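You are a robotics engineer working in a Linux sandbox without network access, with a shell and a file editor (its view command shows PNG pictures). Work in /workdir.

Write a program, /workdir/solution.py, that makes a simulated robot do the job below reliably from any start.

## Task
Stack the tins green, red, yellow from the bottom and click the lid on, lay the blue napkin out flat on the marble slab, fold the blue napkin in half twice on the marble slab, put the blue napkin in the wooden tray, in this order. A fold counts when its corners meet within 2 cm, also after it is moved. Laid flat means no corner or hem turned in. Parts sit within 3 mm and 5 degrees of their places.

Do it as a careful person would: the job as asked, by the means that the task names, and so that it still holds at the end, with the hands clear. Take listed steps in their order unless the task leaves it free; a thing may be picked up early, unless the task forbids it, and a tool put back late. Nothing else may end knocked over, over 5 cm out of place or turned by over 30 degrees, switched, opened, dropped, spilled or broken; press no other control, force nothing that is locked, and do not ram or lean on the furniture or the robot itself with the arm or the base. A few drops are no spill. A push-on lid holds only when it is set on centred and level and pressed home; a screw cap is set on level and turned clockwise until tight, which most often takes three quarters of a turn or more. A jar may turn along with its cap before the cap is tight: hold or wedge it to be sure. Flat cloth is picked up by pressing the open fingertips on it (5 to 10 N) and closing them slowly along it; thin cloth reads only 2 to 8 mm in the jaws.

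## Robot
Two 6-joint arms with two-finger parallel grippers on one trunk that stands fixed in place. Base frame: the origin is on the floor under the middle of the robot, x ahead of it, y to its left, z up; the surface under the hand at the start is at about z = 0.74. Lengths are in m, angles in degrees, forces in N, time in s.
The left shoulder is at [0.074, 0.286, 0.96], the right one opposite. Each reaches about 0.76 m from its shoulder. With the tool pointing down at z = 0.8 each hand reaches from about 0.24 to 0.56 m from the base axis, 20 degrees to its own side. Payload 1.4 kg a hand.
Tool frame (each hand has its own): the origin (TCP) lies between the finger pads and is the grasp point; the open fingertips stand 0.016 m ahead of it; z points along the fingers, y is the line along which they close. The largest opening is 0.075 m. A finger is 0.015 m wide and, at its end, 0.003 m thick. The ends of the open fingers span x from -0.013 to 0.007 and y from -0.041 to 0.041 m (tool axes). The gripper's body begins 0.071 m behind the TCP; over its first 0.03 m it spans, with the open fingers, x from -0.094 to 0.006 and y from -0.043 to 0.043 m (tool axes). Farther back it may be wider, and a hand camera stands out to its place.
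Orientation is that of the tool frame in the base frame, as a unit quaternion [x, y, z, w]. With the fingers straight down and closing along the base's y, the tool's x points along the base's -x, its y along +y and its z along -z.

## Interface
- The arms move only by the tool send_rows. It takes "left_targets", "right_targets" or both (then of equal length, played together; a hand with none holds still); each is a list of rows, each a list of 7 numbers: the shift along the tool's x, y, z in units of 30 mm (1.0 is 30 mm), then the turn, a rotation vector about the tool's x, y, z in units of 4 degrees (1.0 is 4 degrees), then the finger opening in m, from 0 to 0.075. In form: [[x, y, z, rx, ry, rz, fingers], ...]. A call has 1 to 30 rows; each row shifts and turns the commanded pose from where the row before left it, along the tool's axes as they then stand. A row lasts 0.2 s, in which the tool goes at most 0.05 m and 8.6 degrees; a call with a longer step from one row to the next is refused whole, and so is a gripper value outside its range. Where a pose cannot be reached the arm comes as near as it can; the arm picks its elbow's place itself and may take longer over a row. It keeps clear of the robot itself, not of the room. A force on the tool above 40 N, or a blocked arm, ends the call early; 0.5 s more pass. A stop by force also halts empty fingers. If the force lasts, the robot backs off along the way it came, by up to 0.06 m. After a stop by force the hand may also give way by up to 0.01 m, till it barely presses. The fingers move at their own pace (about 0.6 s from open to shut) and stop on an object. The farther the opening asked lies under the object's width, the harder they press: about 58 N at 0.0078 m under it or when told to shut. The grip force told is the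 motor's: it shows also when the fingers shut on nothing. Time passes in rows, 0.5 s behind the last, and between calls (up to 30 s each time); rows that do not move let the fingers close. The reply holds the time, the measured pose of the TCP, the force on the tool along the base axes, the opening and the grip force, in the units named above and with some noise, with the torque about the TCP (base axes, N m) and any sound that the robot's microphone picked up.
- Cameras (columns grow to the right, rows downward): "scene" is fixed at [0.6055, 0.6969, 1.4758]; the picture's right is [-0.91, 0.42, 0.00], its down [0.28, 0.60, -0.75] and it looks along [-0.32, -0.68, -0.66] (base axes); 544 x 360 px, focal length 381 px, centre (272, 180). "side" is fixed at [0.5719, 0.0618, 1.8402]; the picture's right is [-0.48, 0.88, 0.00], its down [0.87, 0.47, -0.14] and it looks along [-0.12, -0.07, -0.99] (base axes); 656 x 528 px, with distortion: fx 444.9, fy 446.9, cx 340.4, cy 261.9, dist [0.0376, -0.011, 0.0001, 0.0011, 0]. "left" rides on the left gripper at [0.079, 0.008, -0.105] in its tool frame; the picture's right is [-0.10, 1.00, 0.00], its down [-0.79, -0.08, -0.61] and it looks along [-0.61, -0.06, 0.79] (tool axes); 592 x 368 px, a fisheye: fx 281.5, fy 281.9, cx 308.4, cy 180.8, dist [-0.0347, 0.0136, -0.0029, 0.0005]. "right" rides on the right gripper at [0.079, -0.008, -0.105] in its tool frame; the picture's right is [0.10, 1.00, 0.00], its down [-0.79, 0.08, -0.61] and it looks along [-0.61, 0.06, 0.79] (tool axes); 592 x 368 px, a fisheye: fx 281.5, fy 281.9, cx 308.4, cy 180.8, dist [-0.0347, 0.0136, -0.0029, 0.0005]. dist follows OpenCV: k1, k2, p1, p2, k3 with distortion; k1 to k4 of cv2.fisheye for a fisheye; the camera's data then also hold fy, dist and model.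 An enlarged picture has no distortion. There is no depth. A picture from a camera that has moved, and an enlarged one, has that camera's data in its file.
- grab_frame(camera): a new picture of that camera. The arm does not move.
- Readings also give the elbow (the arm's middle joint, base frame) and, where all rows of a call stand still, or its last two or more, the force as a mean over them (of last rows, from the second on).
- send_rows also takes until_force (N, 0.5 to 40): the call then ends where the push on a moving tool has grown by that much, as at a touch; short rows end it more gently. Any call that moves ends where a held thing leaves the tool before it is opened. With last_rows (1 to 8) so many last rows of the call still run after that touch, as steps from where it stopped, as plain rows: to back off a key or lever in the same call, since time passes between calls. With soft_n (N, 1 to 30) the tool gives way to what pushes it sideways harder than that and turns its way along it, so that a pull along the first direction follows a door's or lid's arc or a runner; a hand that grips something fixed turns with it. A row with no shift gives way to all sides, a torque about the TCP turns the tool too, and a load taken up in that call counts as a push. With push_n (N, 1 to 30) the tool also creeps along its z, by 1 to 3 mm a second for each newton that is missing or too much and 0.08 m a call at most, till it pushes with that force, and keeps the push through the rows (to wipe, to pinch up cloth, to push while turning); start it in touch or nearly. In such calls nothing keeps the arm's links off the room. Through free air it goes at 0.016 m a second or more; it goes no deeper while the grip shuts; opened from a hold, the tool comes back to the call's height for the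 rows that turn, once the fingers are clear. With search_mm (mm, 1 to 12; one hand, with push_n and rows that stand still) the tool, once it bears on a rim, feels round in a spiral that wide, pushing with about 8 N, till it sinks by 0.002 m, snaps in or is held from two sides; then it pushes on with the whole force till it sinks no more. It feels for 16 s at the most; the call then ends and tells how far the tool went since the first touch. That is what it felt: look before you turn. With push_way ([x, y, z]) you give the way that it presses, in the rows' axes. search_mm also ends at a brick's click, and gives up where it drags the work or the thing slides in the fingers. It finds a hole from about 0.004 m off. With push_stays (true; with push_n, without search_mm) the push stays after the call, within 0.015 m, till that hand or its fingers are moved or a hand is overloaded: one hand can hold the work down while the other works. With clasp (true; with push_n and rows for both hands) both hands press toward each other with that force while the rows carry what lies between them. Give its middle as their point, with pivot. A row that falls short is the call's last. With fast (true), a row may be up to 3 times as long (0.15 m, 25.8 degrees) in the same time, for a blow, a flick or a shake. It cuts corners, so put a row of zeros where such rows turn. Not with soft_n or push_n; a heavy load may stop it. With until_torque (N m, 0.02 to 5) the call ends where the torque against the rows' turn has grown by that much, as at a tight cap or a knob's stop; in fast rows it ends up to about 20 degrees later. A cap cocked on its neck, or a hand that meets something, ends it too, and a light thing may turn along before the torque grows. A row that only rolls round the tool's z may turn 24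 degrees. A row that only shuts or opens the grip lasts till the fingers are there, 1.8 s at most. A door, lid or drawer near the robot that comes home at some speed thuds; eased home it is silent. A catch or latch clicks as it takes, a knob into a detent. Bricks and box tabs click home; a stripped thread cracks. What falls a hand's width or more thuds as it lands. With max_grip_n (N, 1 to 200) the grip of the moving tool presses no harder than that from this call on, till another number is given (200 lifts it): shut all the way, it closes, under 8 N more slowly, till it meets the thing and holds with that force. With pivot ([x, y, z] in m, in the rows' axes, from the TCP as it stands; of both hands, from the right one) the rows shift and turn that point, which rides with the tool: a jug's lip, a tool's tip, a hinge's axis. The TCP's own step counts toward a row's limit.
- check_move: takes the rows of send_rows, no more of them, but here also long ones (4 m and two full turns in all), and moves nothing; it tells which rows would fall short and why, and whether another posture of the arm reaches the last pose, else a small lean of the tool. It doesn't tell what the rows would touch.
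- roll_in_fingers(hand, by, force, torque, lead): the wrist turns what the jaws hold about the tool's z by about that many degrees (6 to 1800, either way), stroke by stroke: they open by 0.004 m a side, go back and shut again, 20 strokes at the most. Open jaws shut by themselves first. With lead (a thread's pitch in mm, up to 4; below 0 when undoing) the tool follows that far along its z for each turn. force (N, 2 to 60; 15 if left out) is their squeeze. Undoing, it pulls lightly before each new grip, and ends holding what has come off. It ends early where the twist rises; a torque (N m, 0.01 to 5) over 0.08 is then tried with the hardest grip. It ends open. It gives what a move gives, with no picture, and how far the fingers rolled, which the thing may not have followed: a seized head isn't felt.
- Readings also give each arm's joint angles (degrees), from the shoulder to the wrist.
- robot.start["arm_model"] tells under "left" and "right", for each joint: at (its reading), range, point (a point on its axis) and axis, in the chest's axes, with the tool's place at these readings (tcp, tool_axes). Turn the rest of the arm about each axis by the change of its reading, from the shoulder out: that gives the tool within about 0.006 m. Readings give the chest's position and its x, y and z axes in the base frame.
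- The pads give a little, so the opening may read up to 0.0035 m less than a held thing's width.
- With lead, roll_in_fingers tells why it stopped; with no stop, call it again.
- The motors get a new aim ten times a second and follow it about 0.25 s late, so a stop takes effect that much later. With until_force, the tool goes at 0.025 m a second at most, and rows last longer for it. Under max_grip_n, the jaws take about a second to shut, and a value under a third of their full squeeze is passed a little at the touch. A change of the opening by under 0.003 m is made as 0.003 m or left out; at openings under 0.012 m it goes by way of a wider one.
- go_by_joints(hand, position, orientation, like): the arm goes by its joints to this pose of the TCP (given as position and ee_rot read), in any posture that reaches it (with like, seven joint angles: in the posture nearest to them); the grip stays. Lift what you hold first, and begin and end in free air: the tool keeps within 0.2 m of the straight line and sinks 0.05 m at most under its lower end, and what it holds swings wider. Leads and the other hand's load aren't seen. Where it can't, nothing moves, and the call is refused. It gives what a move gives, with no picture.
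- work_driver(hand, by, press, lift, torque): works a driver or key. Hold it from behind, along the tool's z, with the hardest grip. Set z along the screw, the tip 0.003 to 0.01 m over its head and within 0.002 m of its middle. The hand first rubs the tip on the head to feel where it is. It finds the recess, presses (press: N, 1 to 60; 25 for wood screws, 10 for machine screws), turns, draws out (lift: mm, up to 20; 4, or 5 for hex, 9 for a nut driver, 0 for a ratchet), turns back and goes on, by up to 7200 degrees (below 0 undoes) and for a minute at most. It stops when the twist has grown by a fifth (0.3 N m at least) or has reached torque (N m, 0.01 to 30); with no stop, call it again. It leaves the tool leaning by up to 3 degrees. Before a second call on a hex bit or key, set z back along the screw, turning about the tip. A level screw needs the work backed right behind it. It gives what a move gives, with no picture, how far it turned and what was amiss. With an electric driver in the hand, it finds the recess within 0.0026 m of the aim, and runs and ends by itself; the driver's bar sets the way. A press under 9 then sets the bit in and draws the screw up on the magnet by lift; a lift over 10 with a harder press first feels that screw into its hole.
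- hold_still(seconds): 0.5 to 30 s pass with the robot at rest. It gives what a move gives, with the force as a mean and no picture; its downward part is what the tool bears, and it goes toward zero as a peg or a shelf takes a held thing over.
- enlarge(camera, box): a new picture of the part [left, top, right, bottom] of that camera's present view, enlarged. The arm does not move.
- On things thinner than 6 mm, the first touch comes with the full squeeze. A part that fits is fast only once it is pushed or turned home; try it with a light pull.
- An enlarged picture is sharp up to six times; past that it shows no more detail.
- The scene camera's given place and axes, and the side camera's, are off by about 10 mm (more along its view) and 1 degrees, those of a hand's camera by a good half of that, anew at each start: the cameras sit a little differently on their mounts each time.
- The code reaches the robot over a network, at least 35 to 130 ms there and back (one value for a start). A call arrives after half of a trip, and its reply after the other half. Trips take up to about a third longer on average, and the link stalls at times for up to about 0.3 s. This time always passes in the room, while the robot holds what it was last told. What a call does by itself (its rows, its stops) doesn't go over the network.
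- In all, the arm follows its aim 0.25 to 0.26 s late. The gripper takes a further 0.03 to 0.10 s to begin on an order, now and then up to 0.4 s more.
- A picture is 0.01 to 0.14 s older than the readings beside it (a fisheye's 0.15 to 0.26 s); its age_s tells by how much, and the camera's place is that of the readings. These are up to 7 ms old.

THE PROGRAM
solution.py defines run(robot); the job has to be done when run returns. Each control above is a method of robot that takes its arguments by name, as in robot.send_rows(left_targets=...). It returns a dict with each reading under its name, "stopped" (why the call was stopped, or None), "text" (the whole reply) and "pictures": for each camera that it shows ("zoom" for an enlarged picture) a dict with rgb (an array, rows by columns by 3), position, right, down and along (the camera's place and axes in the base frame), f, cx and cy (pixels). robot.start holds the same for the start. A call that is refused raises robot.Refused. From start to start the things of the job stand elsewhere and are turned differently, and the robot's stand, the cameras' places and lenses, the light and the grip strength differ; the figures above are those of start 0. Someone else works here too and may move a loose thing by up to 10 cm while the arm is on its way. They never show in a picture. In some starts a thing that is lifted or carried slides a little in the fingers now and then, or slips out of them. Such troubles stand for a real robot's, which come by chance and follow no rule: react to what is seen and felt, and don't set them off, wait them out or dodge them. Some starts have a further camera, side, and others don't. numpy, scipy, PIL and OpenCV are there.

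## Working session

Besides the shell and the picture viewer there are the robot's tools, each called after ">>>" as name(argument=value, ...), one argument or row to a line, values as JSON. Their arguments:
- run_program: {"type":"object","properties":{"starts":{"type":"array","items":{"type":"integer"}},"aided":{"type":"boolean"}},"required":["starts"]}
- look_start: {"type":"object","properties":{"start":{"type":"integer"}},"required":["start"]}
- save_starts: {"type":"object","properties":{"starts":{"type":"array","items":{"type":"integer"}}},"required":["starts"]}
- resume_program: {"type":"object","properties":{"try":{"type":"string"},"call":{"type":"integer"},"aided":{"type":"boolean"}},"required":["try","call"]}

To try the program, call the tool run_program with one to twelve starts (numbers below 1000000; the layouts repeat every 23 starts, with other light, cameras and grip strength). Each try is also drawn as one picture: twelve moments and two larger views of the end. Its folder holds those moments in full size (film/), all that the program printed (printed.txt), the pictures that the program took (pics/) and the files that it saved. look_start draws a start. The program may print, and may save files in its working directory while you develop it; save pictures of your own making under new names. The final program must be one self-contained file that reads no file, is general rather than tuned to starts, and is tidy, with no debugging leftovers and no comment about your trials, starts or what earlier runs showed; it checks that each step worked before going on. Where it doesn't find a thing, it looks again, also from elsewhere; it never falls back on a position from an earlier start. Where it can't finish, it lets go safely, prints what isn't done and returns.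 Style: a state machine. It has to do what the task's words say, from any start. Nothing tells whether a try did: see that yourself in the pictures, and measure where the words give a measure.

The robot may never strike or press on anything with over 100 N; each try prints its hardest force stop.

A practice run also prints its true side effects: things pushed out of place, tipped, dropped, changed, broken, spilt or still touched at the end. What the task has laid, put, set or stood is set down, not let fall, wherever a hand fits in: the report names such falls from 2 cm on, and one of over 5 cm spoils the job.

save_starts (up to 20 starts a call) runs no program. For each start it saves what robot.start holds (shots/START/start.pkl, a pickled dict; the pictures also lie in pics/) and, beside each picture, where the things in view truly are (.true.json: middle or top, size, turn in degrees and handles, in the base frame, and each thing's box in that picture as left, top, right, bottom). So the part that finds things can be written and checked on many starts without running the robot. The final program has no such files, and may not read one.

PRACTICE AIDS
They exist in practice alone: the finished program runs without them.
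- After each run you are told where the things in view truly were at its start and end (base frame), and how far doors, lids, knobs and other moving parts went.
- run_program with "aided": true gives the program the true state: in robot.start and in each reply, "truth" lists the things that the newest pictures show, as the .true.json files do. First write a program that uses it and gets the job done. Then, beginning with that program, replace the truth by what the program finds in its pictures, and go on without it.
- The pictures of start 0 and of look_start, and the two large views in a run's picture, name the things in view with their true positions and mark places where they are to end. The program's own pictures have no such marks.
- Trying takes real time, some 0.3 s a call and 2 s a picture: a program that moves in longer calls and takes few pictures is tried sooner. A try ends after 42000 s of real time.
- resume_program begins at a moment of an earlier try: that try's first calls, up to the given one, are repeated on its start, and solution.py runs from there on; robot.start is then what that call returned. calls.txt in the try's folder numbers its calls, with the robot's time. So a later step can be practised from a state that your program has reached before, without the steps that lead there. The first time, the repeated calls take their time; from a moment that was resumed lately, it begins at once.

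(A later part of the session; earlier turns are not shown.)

```bash
cd /workdir; cat src/e_napkin.py src/f_job.py
```

```text
def within_reach(middle, sides, reach):
    """Draws a point between the hands towards the robot till neither hand is farther than reach from its arm's foot."""
    limits = [arm.chain.foot[0] + np.sqrt(reach ** 2 - (middle + side - arm.chain.foot)[1] ** 2) for arm, side in sides.items()]
    return np.r_[min(middle[0], *limits), middle[1:]]


class Napkin:
    """The napkin: how it lies, and how it is spread, folded and put away."""

    def __init__(self, rig):
        self.rig, self.hands = rig, ClothHands(rig)
        self.cloth, self.tray = None, None

    @property
    def bench(self):
        """The near middle of the place, in reach of both arms, where the napkin is spread."""
        x, y, z = self.rig.slab.centre
        return np.array([max(x - 0.13, 0.29), y - 0.12, z])

    @property
    def home(self):
        """Where the middle of the flat napkin belongs: on the slab, its near hem not too close to be pinched."""
        x, y, z = self.rig.slab.centre
        return np.array([max(x, min(x + 0.022, 0.39)), y, z])

    # ------------------------------------------------------------ looking

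    def ground(self, centre, reach):
        plan = Plan(centre, reach, 0.001)
        plan.points = self.rig.on_surface(plan.points)
        return plan

    def observe(self, centre, radius=0.21):
        """Looks with a free hand till all of the napkin has been seen, but for the end that the right hand may hold."""
        rig, holders, views = self.rig, self.hands.holders, []
        arm = rig.left if holders else rig.nearer(centre)
        if not holders:
            rig.rest(rig.other(arm))
        hidden = disc(centre, radius)
        while len(hidden) > 3 and len(views) < 4:
            views.append(rig.go_look(arm, rig.on_surface(np.r_[hidden, ring(centre, radius)])))
            for top, width in (post for name, post in rig.posts.items() if name == "lid"):
                views[-1].cover(np.r_[ring(top, width + 0.004), ring(rig.on_surface(top), width + 0.004)])
            self.cloth = Cloth(self.ground(centre, 0.3), views)
            centre, hidden = self.cloth.centre, self.cloth.hidden
            if holders:
                hidden = hidden[hidden[:, 1] > self.cloth.outline[:, 1].max() - 0.15]

    def search(self):
        """Finds the napkin where it was last seen, or else round the slab."""
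        slab = self.rig.slab.centre
        zones = [slab + [0.1, -0.32, 0], slab, self.bench + 0.2 * AHEAD, slab + [0.1, 0.3, 0], slab + [0, -0.55, 0]]
        for zone in zones if self.cloth is None else [self.cloth.centre, *zones]:
            with contextlib.suppress(Setback):
                return self.observe(zone)
        raise Setback("the napkin is nowhere in sight")

    def locate_tray(self):
        """Finds the tray where it was last seen, or else round the slab."""
        rig = self.rig
        zones = [rig.slab.centre + [x, y, 0] for x, y in ((0.1, 0.32), (0.2, 0.3), (0, 0.36), (0.1, -0.32))]
        for zone in zones if self.tray is None else [self.tray.centre, *zones]:
            zone = at_height(zone, rig.table + TRAY_HEIGHT)
            for _ in range(2):
                view = rig.go_look(rig.nearer(zone), disc(zone, 0.19))
                score, tray = find_tray(view, zone)
                if score > 0.55 and view.shows(tray.outline(4)).mean() > 0.8:
                    self.tray = tray
                    return
                zone = tray.centre if score > 0.3 else zone
        raise Setback("the wooden tray is not in sight")

    def shows_near_hem(self):
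        right, left = self.cloth.near_hem()
        return 0.26 < norm(left - right) < 0.335 and self.cloth.share > 0.45

    def has_shape(self, depth, width, slack):
        """Whether the napkin is a rectangle of these measures, with all of its corners out."""
        corners = self.cloth.corners()
        sides = np.roll(corners, -1, 0) - corners
        border = (corners + np.linspace(0, 1, 12)[:, None, None] * sides).reshape(-1, 3)
        return np.abs(norm(sides) - [depth, width] * 2).max() < slack and self.cloth.gaps(border).max() < slack

    def is_nearly_flat(self):
        return self.cloth.share > 0.85 and self.has_shape(NAPKIN_SIDE, NAPKIN_SIDE, 0.07)

    def is_flat(self):
        return self.has_shape(0.308, 0.308, 0.012)

    def is_on_slab(self):
        return self.rig.slab.beyond(self.cloth.outline).max() < 0.003

    def is_halved(self):
        return self.has_shape(0.152, 0.308, 0.025)

    def is_quartered(self):
        return self.has_shape(0.154, 0.154, 0.025)

    def is_in_tray(self):
        return self.tray is not None and self.tray.beyond(self.cloth.outline).max() < 0

    # ------------------------------------------------------------ spreading

    def best_bite(self, arm, costs, keenness):
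        """The bite at the point of the outline where these costs and those of the pinch are least."""
        cloth = self.cloth
        costs = costs + 30 * np.maximum(arm.distance(cloth.outline) - 0.6, 0)
        options = [(costs[i], Bite(cloth.outline[i], cloth.inward[i], keenness)) for i in np.argsort(costs)[:45:3]]
        return min(options, key=lambda option: option[0] + self.hands.plan_pinches({arm: option[1]})[1])[1]

    def corner_bite(self, arm):
        """A bite on a hem beside what looks most like a free corner."""
        cloth = self.cloth
        merits = 3 * cloth.cornerness + 8 * norm(cloth.outline - cloth.centre)
        tips = merits == ndimage.maximum_filter1d(merits, 21, mode="wrap")
        costs = (50 * np.abs(cdist(cloth.outline, cloth.outline[tips]) - 0.03) - merits[tips]).min(1)
        return self.best_bite(arm, costs - cloth.hemness, 0.7)

    def fetch(self):
        """Brings the napkin into the right arm's reach."""
        arm = self.rig.left
        self.rig.rest(self.rig.right)
        self.hands.pinch({arm: self.corner_bite(arm)})
        self.hands.carry({arm: [arm.tip + 0.15 * UP, self.rig.slab.centre + 0.36 * UP, self.bench + [0.08, 0, 0.04]]})
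        self.hands.release([arm])

    def draw_out(self):
        """Lets the napkin hang from the right hand and drags it out to the right, so that a corner trails."""
        rig, arm, slab = self.rig, self.rig.right, self.rig.slab.centre
        start = np.array([self.bench[0] + 0.08, slab[1] + (0.1 if slab[1] < 0.09 else -0.1), slab[2] + 0.42])
        end = rig.on_surface(start - 0.55 * LEFT) + 0.03 * UP
        rig.rest(rig.left)
        self.hands.pinch({arm: self.corner_bite(arm)})
        self.hands.carry({arm: [arm.tip + 0.15 * UP, at_height((arm.tip + start) / 2, start[2] - 0.01), *drape(start, end)]})
        self.observe(end + 0.31 * LEFT, 0.15)

    def stretch(self):
        """Takes a hem well up from the trailing corner with the left hand and lays the napkin away, folded askew."""
        rig, cloth = self.rig, self.cloth
        spokes = norm(cloth.outline - cloth.outline[norm(cloth.outline - rig.right.tip).argmax()])
        self.hands.pinch({rig.left: self.best_bite(rig.left, 25 * np.abs(spokes - 0.13) - 1.5 * cloth.hemness, 1.0)})
        span = norm(rig.left.tip - rig.right.tip) + 0.02
        sides = {rig.left: span / 2 * LEFT, rig.right: -span / 2 * LEFT}
        end = within_reach(self.bench + 0.28 * AHEAD + 0.04 * UP, sides, 0.7)
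        way = drape(self.bench + 0.27 * UP, end)
        self.hands.carry({arm: [arm.tip + 0.12 * UP, *way + side] for arm, side in sides.items()})
        self.hands.release(sides)
        self.observe(end + [-0.1, 0.04, 0], 0.23)

    def put_down(self):
        """Lowers whatever the hands still hold onto the bench and lets go."""
        hands = self.hands
        hands.holders = [arm for arm in hands.holders if hands.holds_cloth(arm)]
        if hands.holders:
            try:
                middle = np.mean([arm.tip for arm in hands.holders], axis=0)
                if middle[2] > self.bench[2] + 0.07:
                    for arm in set(self.rig.arms) - set(hands.holders):
                        self.rig.rest(arm)
                    hands.carry({arm: [arm.tip - middle + self.bench + [0.12, 0, 0.04]] for arm in hands.holders})
            finally:
                hands.release(hands.holders)

    # ------------------------------------------------------------ laying flat and folding

    def take_near_hem(self, goal):
        """Pinches the near hem with both hands; returns their offsets from its middle once it runs across, and the twist to that."""
        rig = self.rig
        right, left = self.cloth.near_hem()
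        along = unit(level(left - right))
        inward, twist = np.cross(along, UP), np.pi / 2 - bearing(along)
        plans = []
        for insets in itertools.product((0.038, 0.052, 0.066), repeat=2):
            bites = {rig.left: Bite(left - insets[0] * along, inward), rig.right: Bite(right + insets[1] * along, inward)}
            sides = {arm: (bite.edge - (left + right) / 2) @ along * LEFT for arm, bite in bites.items()}
            for arm, side in sides.items():
                bites[arm].later = self.hands.overturn(arm, goal + side, twist)
            plans.append((self.hands.plan_pinches(bites)[1] + 20 * sum(insets), bites, sides))
        _, bites, sides = min(plans, key=lambda plan: plan[0])
        self.hands.pinch(bites)
        return sides, twist

    def lay_flat(self):
        """Lets the napkin hang by its near hem beyond the slab and draws it out towards the robot."""
        slab = self.rig.slab.centre
        end = self.home - (NAPKIN_SIDE / 2 - 0.03) * AHEAD + 0.028 * UP
        taut = (NAPKIN_SIDE + 0.015) / norm(np.subtract(*self.cloth.near_hem()))
        sides, twist = self.take_near_hem(end)
        top = within_reach(slab + 0.26 * AHEAD + 0.31 * UP, sides, 0.74)
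        way = np.array([top, *drape(top - 0.05 * UP, end + 0.03 * AHEAD), end])
        self.hands.carry({arm: [arm.tip + 0.14 * UP, *way + taut * side] for arm, side in sides.items()}, twist, 0.9, 0.02)
        self.hands.release(sides)
        self.observe(slab, 0.23)

    def skew(self):
        """The turn that would set the flat napkin square to the slab."""
        near_right, far_right, far_left, near_left = self.cloth.corners()
        return wrap(self.rig.slab.yaw - bearing(far_right + far_left - near_right - near_left), np.pi / 2)

    def centre(self):
        """Slides the flat napkin to the middle of the slab."""
        self.hands.slide(self.cloth.corners().mean(0), self.home, self.skew(), 0.05)
        self.observe(self.rig.slab.centre, 0.23)

    def scrape(self):
        """Slides the side with the worst corner off the slab and back, so that the slab's edge turns out what is tucked under."""
        slab, corners = self.rig.slab.centre, self.cloth.corners()
        gaps = self.cloth.gaps(corners)
        outward = np.sign((corners[gaps.argmax()] - slab)[0]) * AHEAD
        beyond = slab + min(0.065 + max(1.7 * gaps.max(), 0.04), 0.17) * outward
        self.hands.slide(corners.mean(0), beyond, self.skew())
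        self.hands.slide(beyond, self.home, 0.0, 0.1)
        self.observe(slab, 0.23)

    def smooth(self):
        """Irons out the creases that would shorten a hem; tells whether there were any."""
        rig, views, outline = self.rig, list(self.cloth.views), self.rig.slab.outline(4)
        for arm in rig.arms:
            rig.rest(rig.other(arm))
            views.append(rig.go_look(arm, outline, 0.8, np.mean([view.eye for view in views], axis=0)))
        creases = self.cloth.creases(views)[:8]
        for crease in sorted(creases, key=lambda crease: crease[0][1]):
            self.hands.iron(*crease)
        if creases:
            self.observe(rig.slab.centre, 0.23)
        return bool(creases)

    def plan_halving(self, points, across, width, end, onward):
        """Cost, bites, ways and twist to lift the napkin at points of its middle line and draw both halves down towards an end."""
        hands, middle = self.hands, np.mean(list(points.values()), axis=0)
        twist = wrap(bearing(onward) - bearing(across), np.pi)
        lift = ((NAPKIN_SIDE - width) / 2 + 0.035) * UP
        way = drape(end - 0.23 * onward + lift, end + 0.018 * UP, 1.5)
        bites, ways = {}, {}
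        for arm, point in points.items():
            ways[arm] = np.array([point + lift - 0.005 * UP, *way + 1.025 * yawed(twist) @ (point - middle)])
            bites[arm] = Bite.astride(point, across, width)
            bites[arm].later = hands.stiff_carry(arm, ways[arm][1::3], turn(0.4 * np.cross(UP, onward)) @ yawed(twist))
        poses, cost = hands.plan_pinches(bites)
        return cost + 5 * hands.plan_carry(poses, ways, twist, 0.7)[1], bites, ways, twist

    def halve(self, plans):
        """Folds the napkin by the cheapest of some plans."""
        _, bites, ways, twist = min(plans, key=lambda plan: plan[0])
        self.hands.pinch(bites)
        self.hands.carry(ways, twist, 0.7, 0.015)
        self.hands.release(bites)
        self.observe(self.rig.on_surface(np.mean(list(ways.values()), axis=0)[-3]), 0.1 + 0.05 * len(bites))

    def fold_once(self):
        """Folds the napkin with both hands, the fold towards the robot."""
        rig = self.rig
        near_right, far_right, far_left, near_left = self.cloth.corners()
        right, left = (near_right + far_right) / 2, (near_left + far_left) / 2
        along = unit(left - right)
        points = {rig.left: left - 0.024 * along, rig.right: right + 0.024 * along}
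        self.halve([self.plan_halving(points, np.cross(along, UP), 0.044, rig.slab.centre + [x, y, 0], -AHEAD)
                    for x in (-0.03, -0.08, -0.13) for y in (-0.012, 0.012)])

    def fold_twice(self):
        """Folds the doubled napkin with one hand, the fold towards the tray; only a wide pinch takes up both layers."""
        rig = self.rig
        near_right, far_right, far_left, near_left = corners = self.cloth.corners()
        along, onward = unit(near_left + far_left - near_right - far_right), LEFT
        for arm in rig.arms:
            rig.rest(arm)
        self.halve([self.plan_halving({arm: corners.mean(0)}, along, 0.072, rig.slab.centre + x * AHEAD + 0.08 * onward, onward)
                    for arm in rig.arms for x in (-0.06, 0, 0.06)])

    def put_away(self):
        """Takes the packet by the edge that faces the tray and draws it in over the rim."""
        rig, tray = self.rig, self.tray
        arm, corners = rig.nearer(tray.centre), self.cloth.corners()
        onward = max(tray.outward(np.arange(4)), key=lambda out: out @ (tray.centre - rig.slab.centre))
        edge = max((corners + np.roll(corners, 1, 0)) / 2, key=lambda middle: middle @ onward)
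        spoke = edge - corners.mean(0)
        twist = wrap(bearing(onward) - bearing(spoke))
        end = at_height(tray.centre + (norm(spoke) - 0.02) * onward, rig.table + TRAY_FLOOR + 0.02)
        way = end + np.array([[-0.24, 0.035], [-0.19, 0.07], [-0.14, 0.085], [-0.09, 0.075], [-0.045, 0.04], [0, 0]]) @ [onward, UP]
        way = way[(way - edge) @ onward >= min((end - edge) @ onward, 0)]
        rig.rest(rig.other(arm))
        self.hands.pinch({arm: Bite(edge, -unit(spoke), depth=0.034, later=self.hands.stiff_carry(arm, way, yawed(twist)))})
        self.hands.carry({arm: [arm.tip + 0.03 * UP + 0.01 * onward, *way]}, twist, 0.0, 0.015)
        self.hands.release([arm])
        self.observe(tray.centre, 0.16)


# ---------------------------------------------------------------- the job

class Job:
    """The state machine: each state is a method that returns the name of the next one."""

    def __init__(self, robot):
        self.rig = Rig(robot)
        self.tiffin = Tiffin(self.rig)
        self.napkin = Napkin(self.rig)
        self.state = "calibrate"
        self.folds, self.scrapes, self.smoothings = None, 0, 0
        self.visits = collections.Counter()

    def calibrate(self):
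        self.rig.locate_slab()
        self.rig.calibrate()
        return "find_parts"

    def find_parts(self):
        if self.tiffin.next is None:
            return "find_napkin"
        self.tiffin.survey()
        return "move_part"

    def move_part(self):
        self.tiffin.move_next()
        return "move_part" if self.tiffin.next else "find_napkin"

    def find_napkin(self):
        self.napkin.search()
        return self.next_for_napkin()

    def next_for_napkin(self):
        """The state that follows from how the napkin lies; a fold only counts after the step before it did."""
        napkin, folds, self.folds = self.napkin, self.folds, None
        if napkin.is_flat():
            self.folds = 0 if napkin.is_on_slab() else None
            return "centre" if not napkin.is_on_slab() else "smooth" if self.smoothings < 2 else "fold_once"
        if folds in (0, 1) and napkin.is_halved():
            self.folds = 1
            return "fold_twice"
        if folds in (1, 2) and napkin.is_quartered():
            self.folds = 2
            return "done" if napkin.is_in_tray() else "put_away"
        if napkin.is_nearly_flat() and self.scrapes < 2:
            return "scrape"
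        if napkin.shows_near_hem():
            return "lay_flat"
        return "draw_out" if self.rig.right.distance(napkin.cloth.outline).min() < 0.62 else "fetch"

    def fetch(self):
        self.napkin.fetch()
        return "find_napkin"

    def draw_out(self):
        self.napkin.draw_out()
        return "stretch"

    def stretch(self):
        self.napkin.stretch()
        return self.next_for_napkin()

    def lay_flat(self):
        self.scrapes = self.smoothings = 0
        self.napkin.lay_flat()
        return self.next_for_napkin()

    def scrape(self):
        self.scrapes += 1
        self.napkin.scrape()
        return self.next_for_napkin()

    def centre(self):
        self.napkin.centre()
        return self.next_for_napkin()

    def smooth(self):
        self.smoothings += 1
        return self.next_for_napkin() if self.napkin.smooth() else "fold_once"

    def fold_once(self):
        self.napkin.fold_once()
        return self.next_for_napkin()

    def fold_twice(self):
        self.napkin.fold_twice()
        return self.next_for_napkin()

    def put_away(self):
        self.napkin.locate_tray()
        self.napkin.put_away()
        return self.next_for_napkin()

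    def make_safe(self):
        self.tiffin.put_back()
        self.napkin.put_down()

    def step(self):
        try:
            self.state = getattr(self, self.state)()
        except (Setback, self.rig.robot.Refused) as setback:
            self.note(setback)
            self.state = {"calibrate": "calibrate", "find_parts": "find_parts", "move_part": "find_parts"}.get(self.state, "find_napkin")
            with contextlib.suppress(Setback, self.rig.robot.Refused):
                self.make_safe()

    def note(self, setback):
        pass

    def run(self):
        while self.state != "done" and self.visits[self.state] < (12 if self.state in ("move_part", "change_grip") else 7):
            self.visits[self.state] += 1
            self.step()


def run(robot):
    Job(robot).run()
```

```bash
cd /workdir; cat src/b3_napkin.py; cat src/d_tiffin.py
```

```text
# ---------------------------------------------------------------- seeing the napkin and the tray

def looks_like_tray(rgb):
    red, green, blue = np.moveaxis(rgb, -1, 0)
    return (green - blue < 0.49 * (red - blue)) & (red > 1.25 * blue) & (green > 0.42 * red) & (red > 40)


def find_tray(view, around):
    """The tray's place near a point, on that level, and how well a reddish square fits there."""
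    plan = Plan(around, 0.3, 0.002)
    rgb = view.sample(plan.points)
    votes = np.where(looks_like_tray(rgb), 1.0, -1.0 * (looks_like_wood(rgb) | looks_like_marble(rgb)))
    return best_square(plan, votes * view.shows(plan.points), TRAY_SIDE)


def blueness(rgb):
    return np.log((rgb[..., 2] + 12) / (rgb[..., 0] + 12))


def morph(mask, operation, radius):
    kernel = cv2.getStructuringElement(cv2.MORPH_ELLIPSE, (2 * radius + 1, 2 * radius + 1))
    return cv2.morphologyEx(mask.astype(np.uint8), operation, kernel) > 0


def weave_of(blue, mask):
    """The local direction of the check, as complex numbers with four times its bearing."""
    down, across = np.gradient(cv2.GaussianBlur(blue.astype(np.float32), (0, 0), 2))
    weights = np.hypot(down, across) * morph(mask, cv2.MORPH_ERODE, 4)
    angles = 4 * np.arctan2(down, across)
    real, imaginary, total = (cv2.GaussianBlur(weights * part, (0, 0), 14) for part in (np.cos(angles), np.sin(angles), 1))
    return (real + 1j * imaginary) / (total + 1e-4)


def fit_line(points, start, end, doubt=0.02):
    """Shifts the ends of a stretch sideways, by about doubt at most, onto the line that most of the points follow."""
    along = unit(level(end - start))
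    across = np.cross(UP, along)
    shares = (points - start) @ along / norm(level(end - start))
    shifts = consensus(np.c_[1 - shares, shares], (points - start) @ across, np.ones(len(points)), np.full(2, doubt), 0.003)
    return np.array([start, end]) + shifts[:, None] * across


class Cloth:
    """The napkin's silhouette on a plan with millimetre cells, pieced together from views."""

    def __init__(self, plan, views):
        self.plan, self.views = plan, views
        shown, blue, stripes = np.zeros((3, *plan.points.shape[:2]), bool)
        for view in views:
            rgb, fresh = view.sample(plan.points), view.shows(plan.points) & ~shown
            tint = cv2.GaussianBlur(blueness(rgb), (0, 0), 1)
            blue |= morph(fresh & (tint > 0.16) & (rgb[..., 2] > rgb[..., 0] + 14), cv2.MORPH_OPEN, 1)
            stripes |= fresh & (tint > -0.115) & (rgb[..., 0] < view.glare)
            shown |= fresh
        stripes = morph(stripes & morph(blue, cv2.MORPH_DILATE, 9), cv2.MORPH_OPEN, 2)
        labels, _ = ndimage.label(ndimage.binary_fill_holes(morph(blue | stripes, cv2.MORPH_CLOSE, 9)))
        self.mask = mask = (labels > 0) & (labels == np.bincount(labels.ravel(), blue.ravel()).argmax())
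        self.share = mask.sum() * (plan.cell / NAPKIN_SIDE) ** 2
        if self.share < 0.03:
            raise Setback("the napkin is not in sight")
        self.centre = plan.points[mask].mean(0)
        self.hidden = plan.points[morph(mask, cv2.MORPH_DILATE, 12) & ~shown][::40]
        columns, rows = cv2.findContours(mask.astype(np.uint8), cv2.RETR_EXTERNAL, cv2.CHAIN_APPROX_NONE)[0][0][::3, 0].T
        border, weave = plan.points[rows, columns], weave_of(blue, mask)[rows, columns]
        inward = unit(np.cross(np.roll(border, -6, 0) - np.roll(border, 6, 0), UP))
        behind, ahead = (unit(level(np.roll(border, steps, 0) - border)) for steps in (12, -12))
        hemness, *leg_fits = (np.real(weave * np.exp(-4j * bearing(way))) for way in (inward, behind, ahead))
        cornerness = np.maximum(np.min(leg_fits, axis=0), 0) * np.cross(behind, ahead)[:, 2]
        in_view = morph(shown, cv2.MORPH_ERODE, 6)[rows, columns]
        if in_view.sum() < 20:
            raise Setback("the napkin's edge is not in sight")
        self.outline, self.inward, self.hemness, self.cornerness = (part[in_view] for part in (border, inward, hemness, cornerness))

    def near_hem(self):
        """The right and left end of the longest straight hem that faces the robot."""
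        facing = (self.inward[:, 0] > 0.6) & (self.hemness > 0.2)
        if facing.sum() >= 20:
            points = self.outline[facing]
            start, end = fit_line(points, *(np.median(points, 0) + [[0, -0.15, 0], [0, 0.15, 0]]), 0.08)
            along = unit(end - start)
            places, offsets = np.array([along, np.cross(along, UP)]) @ (self.outline - start).T
            hem = places[facing & (np.abs(offsets) < 0.012) & (np.abs(self.inward @ along) < 0.4)]
            if len(hem) >= 20:
                places = places[(np.abs(offsets) < 0.015) & (places > hem.min() - 0.025) & (places < hem.max() + 0.025)]
                return start + np.array([[places.min()], [places.max()]]) * along
        return np.array([self.centre, self.centre])

    def corners(self):
        """The corners of the best four-sided figure: near right, far right, far left, near left."""
        box = self.plan.place(cv2.boxPoints(cv2.minAreaRect(self.plan.cells(self.outline).astype(np.float32))))
        box = at_height(box[np.argsort(bearing(box - box.mean(0)))], self.centre[2])
        lines = []
        for start, end in zip(box, np.roll(box, -1, 0)):
            inward = np.cross(UP, unit(end - start))
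            points = self.outline[(self.inward @ inward > 0.8) & ((self.outline - start) @ inward < 0.05)]
            lines.append(np.cross(*at_height(fit_line(points, start, end), 1.0)))
        crossings = np.cross(np.roll(lines, 1, 0), lines)
        return at_height(crossings / crossings[:, 2:], self.centre[2])

    def gaps(self, points):
        """How far points lie from the outline."""
        return cdist(points[:, :2], self.outline[:, :2]).min(1)

    def relief(self, views):
        """How high the cloth stands on the plan, from how its check shifts between views."""
        points, heights, misfits = self.plan.points, np.arange(-0.001, 0.02, 0.001), []
        shown = np.array([view.shows(points) & view.shows(points + heights[-1] * UP) for view in views])
        for height in heights:
            tones = np.array([blueness(view.sample(points + height * UP)) for view in views])
            tones = (ndimage.gaussian_filter(tones, (0, 1, 1)) - ndimage.gaussian_filter(tones, (0, 4, 4))) * shown
            tones /= np.array([tone[seen & self.mask].std() for tone, seen in zip(tones, shown)])[:, None, None]
            spread = ((tones - tones.sum(0) / np.maximum(shown.sum(0), 1)) ** 2 * shown).sum(0)
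            misfits.append(cv2.GaussianBlur(spread, (0, 0), 5) + 10 * abs(height))
        return cv2.GaussianBlur(heights[np.argmin(misfits, axis=0)], (0, 0), 2)

    def creases(self, views):
        """The creases that stand up, highest first: each one's top, the direction of the nearest hem, and the slack along that."""
        relief, corners, creases = self.relief(views), self.corners(), []
        hems, middles = unit(np.roll(corners, 1, 0) - corners), (np.roll(corners, 1, 0) + corners) / 2
        left_over = relief * morph(self.mask, cv2.MORPH_ERODE, 9)
        while left_over.max() > 0.0065:
            top = self.plan.best(left_over)
            along, middle = (part[norm(middles - top).argmin()] for part in (hems, middles))
            spot = top + (np.clip((top - middle) @ along, -0.12, 0.12) - (top - middle) @ along) * along
            flanks = ndimage.map_coordinates(relief, self.plan.cells(spot + np.outer([-0.02, 0.02], along)).T[::-1], order=1)
            creases.append((spot, along, np.clip(2.5 * (left_over.max() - flanks.max()), 0, 0.025)))
            left_over[norm(self.plan.points - top) < 0.035] = 0
        return creases


# ---------------------------------------------------------------- handling the tiffin

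PARTS = ("green", "red", "yellow", "lid")


class Tiffin:
    """The tins and the lid: where they are, how far the stack has got, and how they are moved."""

    def __init__(self, rig):
        self.rig = rig
        self.places = {}
        self.stack = [PARTS[0]]
        self.carrier, self.load, self.grip, self.origin = None, None, None, None

    @property
    def next(self):
        return (*PARTS, None)[len(self.stack)]

    @staticmethod
    def own_height(name):
        return LID_HEIGHT if name == "lid" else RIM_HEIGHT

    def resting(self, name, spot):
        """Where a part's rim is if the part, or the stack that it tops, stands at a spot."""
        tiers = self.stack.index(name) if name in self.stack else 0
        return self.rig.on_surface(spot) + (self.own_height(name) + tiers * TIN_PITCH) * UP

    def seat(self, name):
        """Where the rim of the next part belongs."""
        return self.places[self.stack[-1]] + (LID_PITCH if name == "lid" else TIN_PITCH) * UP

    def record(self, name, place):
        self.places[name] = place
        self.rig.posts[name] = (place + 0.004 * UP, LID_RADIUS)
        if name == "lid":
            self.rig.posts["knob"] = (place + KNOB_HEIGHT * UP, 0.013)

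    def forget(self, name):
        self.places.pop(name, None)
        for post in (name, "knob") if name == "lid" else (name,):
            self.rig.posts.pop(post, None)

    # ------------------------------------------------------------ finding

    def spot(self, view, name, around):
        """Looks for a part in a view and records where it is."""
        guesses = [self.resting(name, place) for place in part_candidates(view, name, self.resting(name, around))]
        if name == self.next and self.stack[-1] in self.places:
            guesses.insert(0, self.seat(name))
        fits = [fit_part(view, name, pose(np.eye(3), guess), 0.016, (0.002, 0.02)) for guess in guesses]
        fits = [(rim, found) for rim, found in fits if found > 0.4 and is_part(view, name, rim)]
        if fits:
            self.record(name, max(fits, key=lambda fit: fit[1])[0][:3, 3])
        return bool(fits)

    def survey(self):
        """Finds the top of the stack and the loose parts: where they were last seen, then all round the slab."""
        rig, missing = self.rig, list(PARTS[len(self.stack) - 1:])
        zones = [(name, self.places[name]) for name in missing if name in self.places]
        zones += [(None, rig.slab.centre + [x, y, 0]) for x, far in ((-0.1, 0.3), (-0.05, 0.15), (-0.1, 0.42), (0.03, 0.33))
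                  for y in (far, -far)]
        for sought, zone in zones:
            if missing and sought in missing + [None]:
                arm = rig.nearer(zone)
                rig.rest(rig.other(arm))
                view = rig.go_look(arm, disc(zone, 0.19), steepness=0.8)
                missing = [name for name in missing if not self.spot(view, name, zone)]
                if self.next not in missing and self.stack[-1] in missing and self.is_on_stack(self.next):
                    missing.remove(self.stack[-1])
        if missing:
            raise Setback("not in sight: " + ", ".join(missing))

    def is_on_stack(self, name):
        return self.stack[-1] in self.places and norm(self.places[name] - self.seat(name)) < 0.025

    def refind(self, arm, name):
        """Measures a part from close by, where it is expected; returns the frame of its rim."""
        view = self.rig.look(arm, ring(self.places[name], 0.075))
        rim, found = fit_part(view, name, pose(np.eye(3), self.places[name]), 0.02, (0.004, 0.06))
        if found < 0.35 or not is_part(view, name, rim):
            raise Setback(f"the {name} part is not where it was")
        self.record(name, rim[:3, 3])
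        return rim

    # ------------------------------------------------------------ planning

    def holds(self, arm, name, grip, place, opening=0.04):
        """Hand poses all round a part's axis that hold it at a place, and their costs."""
        yaws = np.radians(np.arange(-100, 101, 10))
        poses = pose(yawed(arm.outward(place) + yaws), place) @ inverse(grip)
        own = [post for post, (top, _) in self.rig.posts.items() if post == name or norm(level(top - place)) < 0.03]
        costs = sum(self.rig.strain(arm, shifted(poses, lift * UP), opening, own) for lift in (0, 0.045))
        return poses, costs + 0.3 * yaws ** 2

    def best_hold(self, arm, name, grip, place):
        poses, costs = self.holds(arm, name, grip, place)
        return poses[costs.argmin()], costs.min()

    def best_grip(self, arm, name, start, goal):
        """The part's pose in the hand that suits both ends of a way best, and its cost."""
        bites = [[0, 0, KNOB_HEIGHT - 0.012]] if name == "lid" else [[0, side * RIM_RADIUS, -0.014] for side in (-1, 1)]
        options = []
        for bite, tilt in itertools.product(bites, np.radians([0, 10, 20, 30])):
            grip = shifted(inverse(hand_pose(bite, 0.0, tilt)), [-0.003, 0, 0])
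            cost = sum(self.best_hold(arm, name, grip, place)[1] for place in (start, goal))
            options.append((grip, cost + 2 * (tilt - 0.17) ** 2))
        return min(options, key=lambda option: option[1])

    def plan(self, name):
        """The arm, grip and goal for a part's next trip: onto the stack, or to where the other arm can take over."""
        rig, start, seat = self.rig, self.places[name], self.seat(name)
        builder = rig.nearer(seat)
        for arm in rig.arms:
            rig.rest(arm)
        grip, cost = self.best_grip(builder, name, start, seat)
        trips = [(cost - 1.5, builder, grip, seat)]
        if cost > 1.5:
            helper = rig.other(builder)
            spots = [self.resting(name, spot) for spot in Plan([0.35, 0, 0], 0.12, 0.02).points.reshape(-1, 3)]
            spots += list(Plan(self.resting(name, rig.slab.centre), 0.12, 0.04).points.reshape(-1, 3))
            spots = [spot for spot in spots if rig.slab.beyond(spot) < -0.06 and self.is_free(name, spot, 0.12)]
            for spot in sorted(spots, key=lambda spot: max(arm.distance(spot) for arm in rig.arms))[:12:4]:
                grip, cost = self.best_grip(helper, name, start, spot)
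                trips.append((cost + self.best_grip(builder, name, spot, seat)[1], helper, grip, spot))
        cost, *trip = min(trips, key=lambda trip: trip[0])
        if np.isinf(cost):
            raise Setback(f"the {name} part is out of reach")
        return trip

    def is_free(self, name, spot, room):
        return all(norm(level(spot - place)) > room for other, place in self.places.items() if other != name)

    # ------------------------------------------------------------ moving a part

    def pick_up(self, arm, name, grip):
        rig = self.rig
        hold = self.best_hold(arm, name, grip, self.places[name])[0]
        rig.travel(arm, shifted(hold, 0.06 * UP), 0.046 if name == "lid" else 0.03)
        for lift in (0.04, 0.025):
            rig.go(arm, shifted(hold, lift * UP))
            hold = shifted(hold, self.refind(arm, name)[:3, 3] - (hold @ grip)[:3, 3])
        rig.go(arm, hold, 0.012)
        rig.settle({arm: hold}, 0.0012)
        rig.set_jaws({arm: 0.0})
        self.carrier, self.load, self.grip, self.origin = arm, name, grip, self.places[name]
        self.forget(name)
        rig.go(arm, shifted(hold, 0.018 * UP), 0.008)
        self.check_grip()

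    def check_grip(self):
        """Measures how the carried part sits in the hand; returns the view."""
        arm, name = self.carrier, self.load
        view = self.rig.look(arm, ring(self.held[:3, 3], 0.07))
        rim, found = fit_part(view, name, self.held, 0.012, (0.004, 0.12))
        for guess in (rim, self.held):
            if found < 0.35:
                rim, found = fit_part(view, name, guess, 0.02, (0.008, 0.25))
        if found < 0.35 or gap(rim, self.held)[0] > 0.015:
            raise Setback(f"the {name} part does not sit in the hand")
        self.grip = inverse(arm.pose) @ rim
        return view

    @property
    def held(self):
        return self.carrier.pose @ self.grip

    def hand_for(self, place, yaw=None):
        """The hand pose that holds the carried part level at a place."""
        return pose(yawed(bearing(self.held[:3, 0]) if yaw is None else yaw), place) @ inverse(self.grip)

    def carry(self, goal):
        """Takes the part to just over a goal, low above whatever it passes."""
        rig, arm, name = self.rig, self.carrier, self.load
        ends = np.array([self.held[:3, 3], goal])
        way = arm.chain.foot + np.linspace(*arm.distance(ends), 25)[:, None] * heading(np.linspace(*arm.outward(ends), 25))
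        floor = np.where(rig.slab.beyond(way) < 0.06, rig.slab.centre[2], rig.table)
        for top, radius in (post for other, post in rig.posts.items() if other != "mast"):
            floor = np.where(norm(level(way - top)) < radius + 0.06, np.maximum(floor, top[2]), floor)
        way[:, 2] = (floor - 1.5 * norm(level(way[:, None] - way))).max(1) + self.own_height(name) + 0.016
        options = self.hand_for(way[:, None], bearing(self.held[:3, 0]) + np.radians(np.arange(-180, 180, 3)))
        route, cost = rig.cheapest_route(arm, options, 0.1 * rig.strain(arm, options, arm.opening), arm.pose)
        if np.isinf(cost):
            raise Setback(f"no free way for the {name} part")
        rig.follow({arm: route}, 0.025)

    def aim_at_stack(self):
        """Brings the carried part over the stack's top, both seen in the same pictures."""
        rig, arm, base = self.rig, self.carrier, self.stack[-1]
        for doubt in (0.015, 0.005):
            rig.settle({arm: self.hand_for(self.seat(self.load) + 0.022 * UP)}, 0.0015)
            rim, found = fit_part(self.check_grip(), base, pose(np.eye(3), self.places[base]), doubt, (0.001, 0.003))
            if found < 0.16:
                raise Setback("the stack is not where it was")
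            self.record(base, rim[:3, 3])

    def lower(self, goal):
        """Lowers the carried part, level and in small checked steps, till it rests at the goal."""
        rig, arm, yaw = self.rig, self.carrier, bearing(self.held[:3, 0])
        rig.settle({arm: self.hand_for(goal + 0.011 * UP, yaw)}, 0.001, 3)
        self.check_grip()
        for lift, tries in ((0.009, 5), (0.006, 3), (0.003, 2), (-0.002, 1)):
            rig.settle({arm: self.hand_for(goal + lift * UP, yaw)}, 0.0008, tries)

    def press_home(self):
        """Presses the part onto the stack: a tin lightly, the lid till it snaps in."""
        rig, arm = self.rig, self.carrier
        relaxed = arm.aim
        rig.press({arm: -4 * UP})
        for _ in range(10):
            if self.load == "lid" and not self.has_snapped() and norm(arm.force) < 33:
                rig.press({arm: -4 * UP})
        rig.swing({arm: relaxed}, 0.015)

    def has_snapped(self):
        return "snap" in self.rig.sounds or "click" in self.rig.sounds

    def let_go(self):
        rig, arm = self.rig, self.carrier
        self.carrier = None
        rig.set_jaws({arm: arm.opening + 0.024})
        rig.go(arm, shifted(arm.pose, 0.04 * UP), 0.012)

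    def put_back(self):
        """Sets a part that is still in the hand down where it came from, or else where it is."""
        if self.carrier is None:
            return
        try:
            if self.carrier.opening > 0.0015:
                try:
                    if norm(level(self.held[:3, 3] - self.origin)) > 0.02:
                        self.carry(self.origin)
                except Setback:
                    self.origin = self.resting(self.load, self.held[:3, 3])
                self.rig.go(self.carrier, self.hand_for(self.origin), 0.008)
        finally:
            self.record(self.load, self.held[:3, 3])
            self.let_go()

    def move_next(self):
        """Takes the next part one trip further, and counts it to the stack if it is then seated there."""
        name = self.next
        arm, grip, goal = self.plan(name)
        onto_stack = np.allclose(goal, self.seat(name))
        if onto_stack and not self.is_on_stack(name):
            self.check_stack(arm)
        self.pick_up(arm, name, grip)
        self.carry(self.seat(name) if onto_stack else goal)
        if onto_stack:
            self.aim_at_stack()
            goal, self.rig.sounds = self.seat(name), ""
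        self.lower(goal)
        if onto_stack:
            self.press_home()
        self.record(name, goal)
        if name == "lid" and onto_stack and self.has_snapped():
            self.stack.append(name)
        self.let_go()
        rim = self.refind(arm, name)
        if name != "lid" and onto_stack and norm(rim[:2, 2]) < 0.04 and rim[2, 3] < goal[2] + 0.004:
            self.stack.append(name)

    def check_stack(self, arm):
        """Measures the stack's top from close by."""
        base = self.stack[-1]
        grip = inverse(hand_pose(0.04 * UP, 0.0, 0.2))
        self.rig.travel(arm, self.best_hold(arm, base, grip, self.places[base])[0])
        self.refind(arm, base)
```

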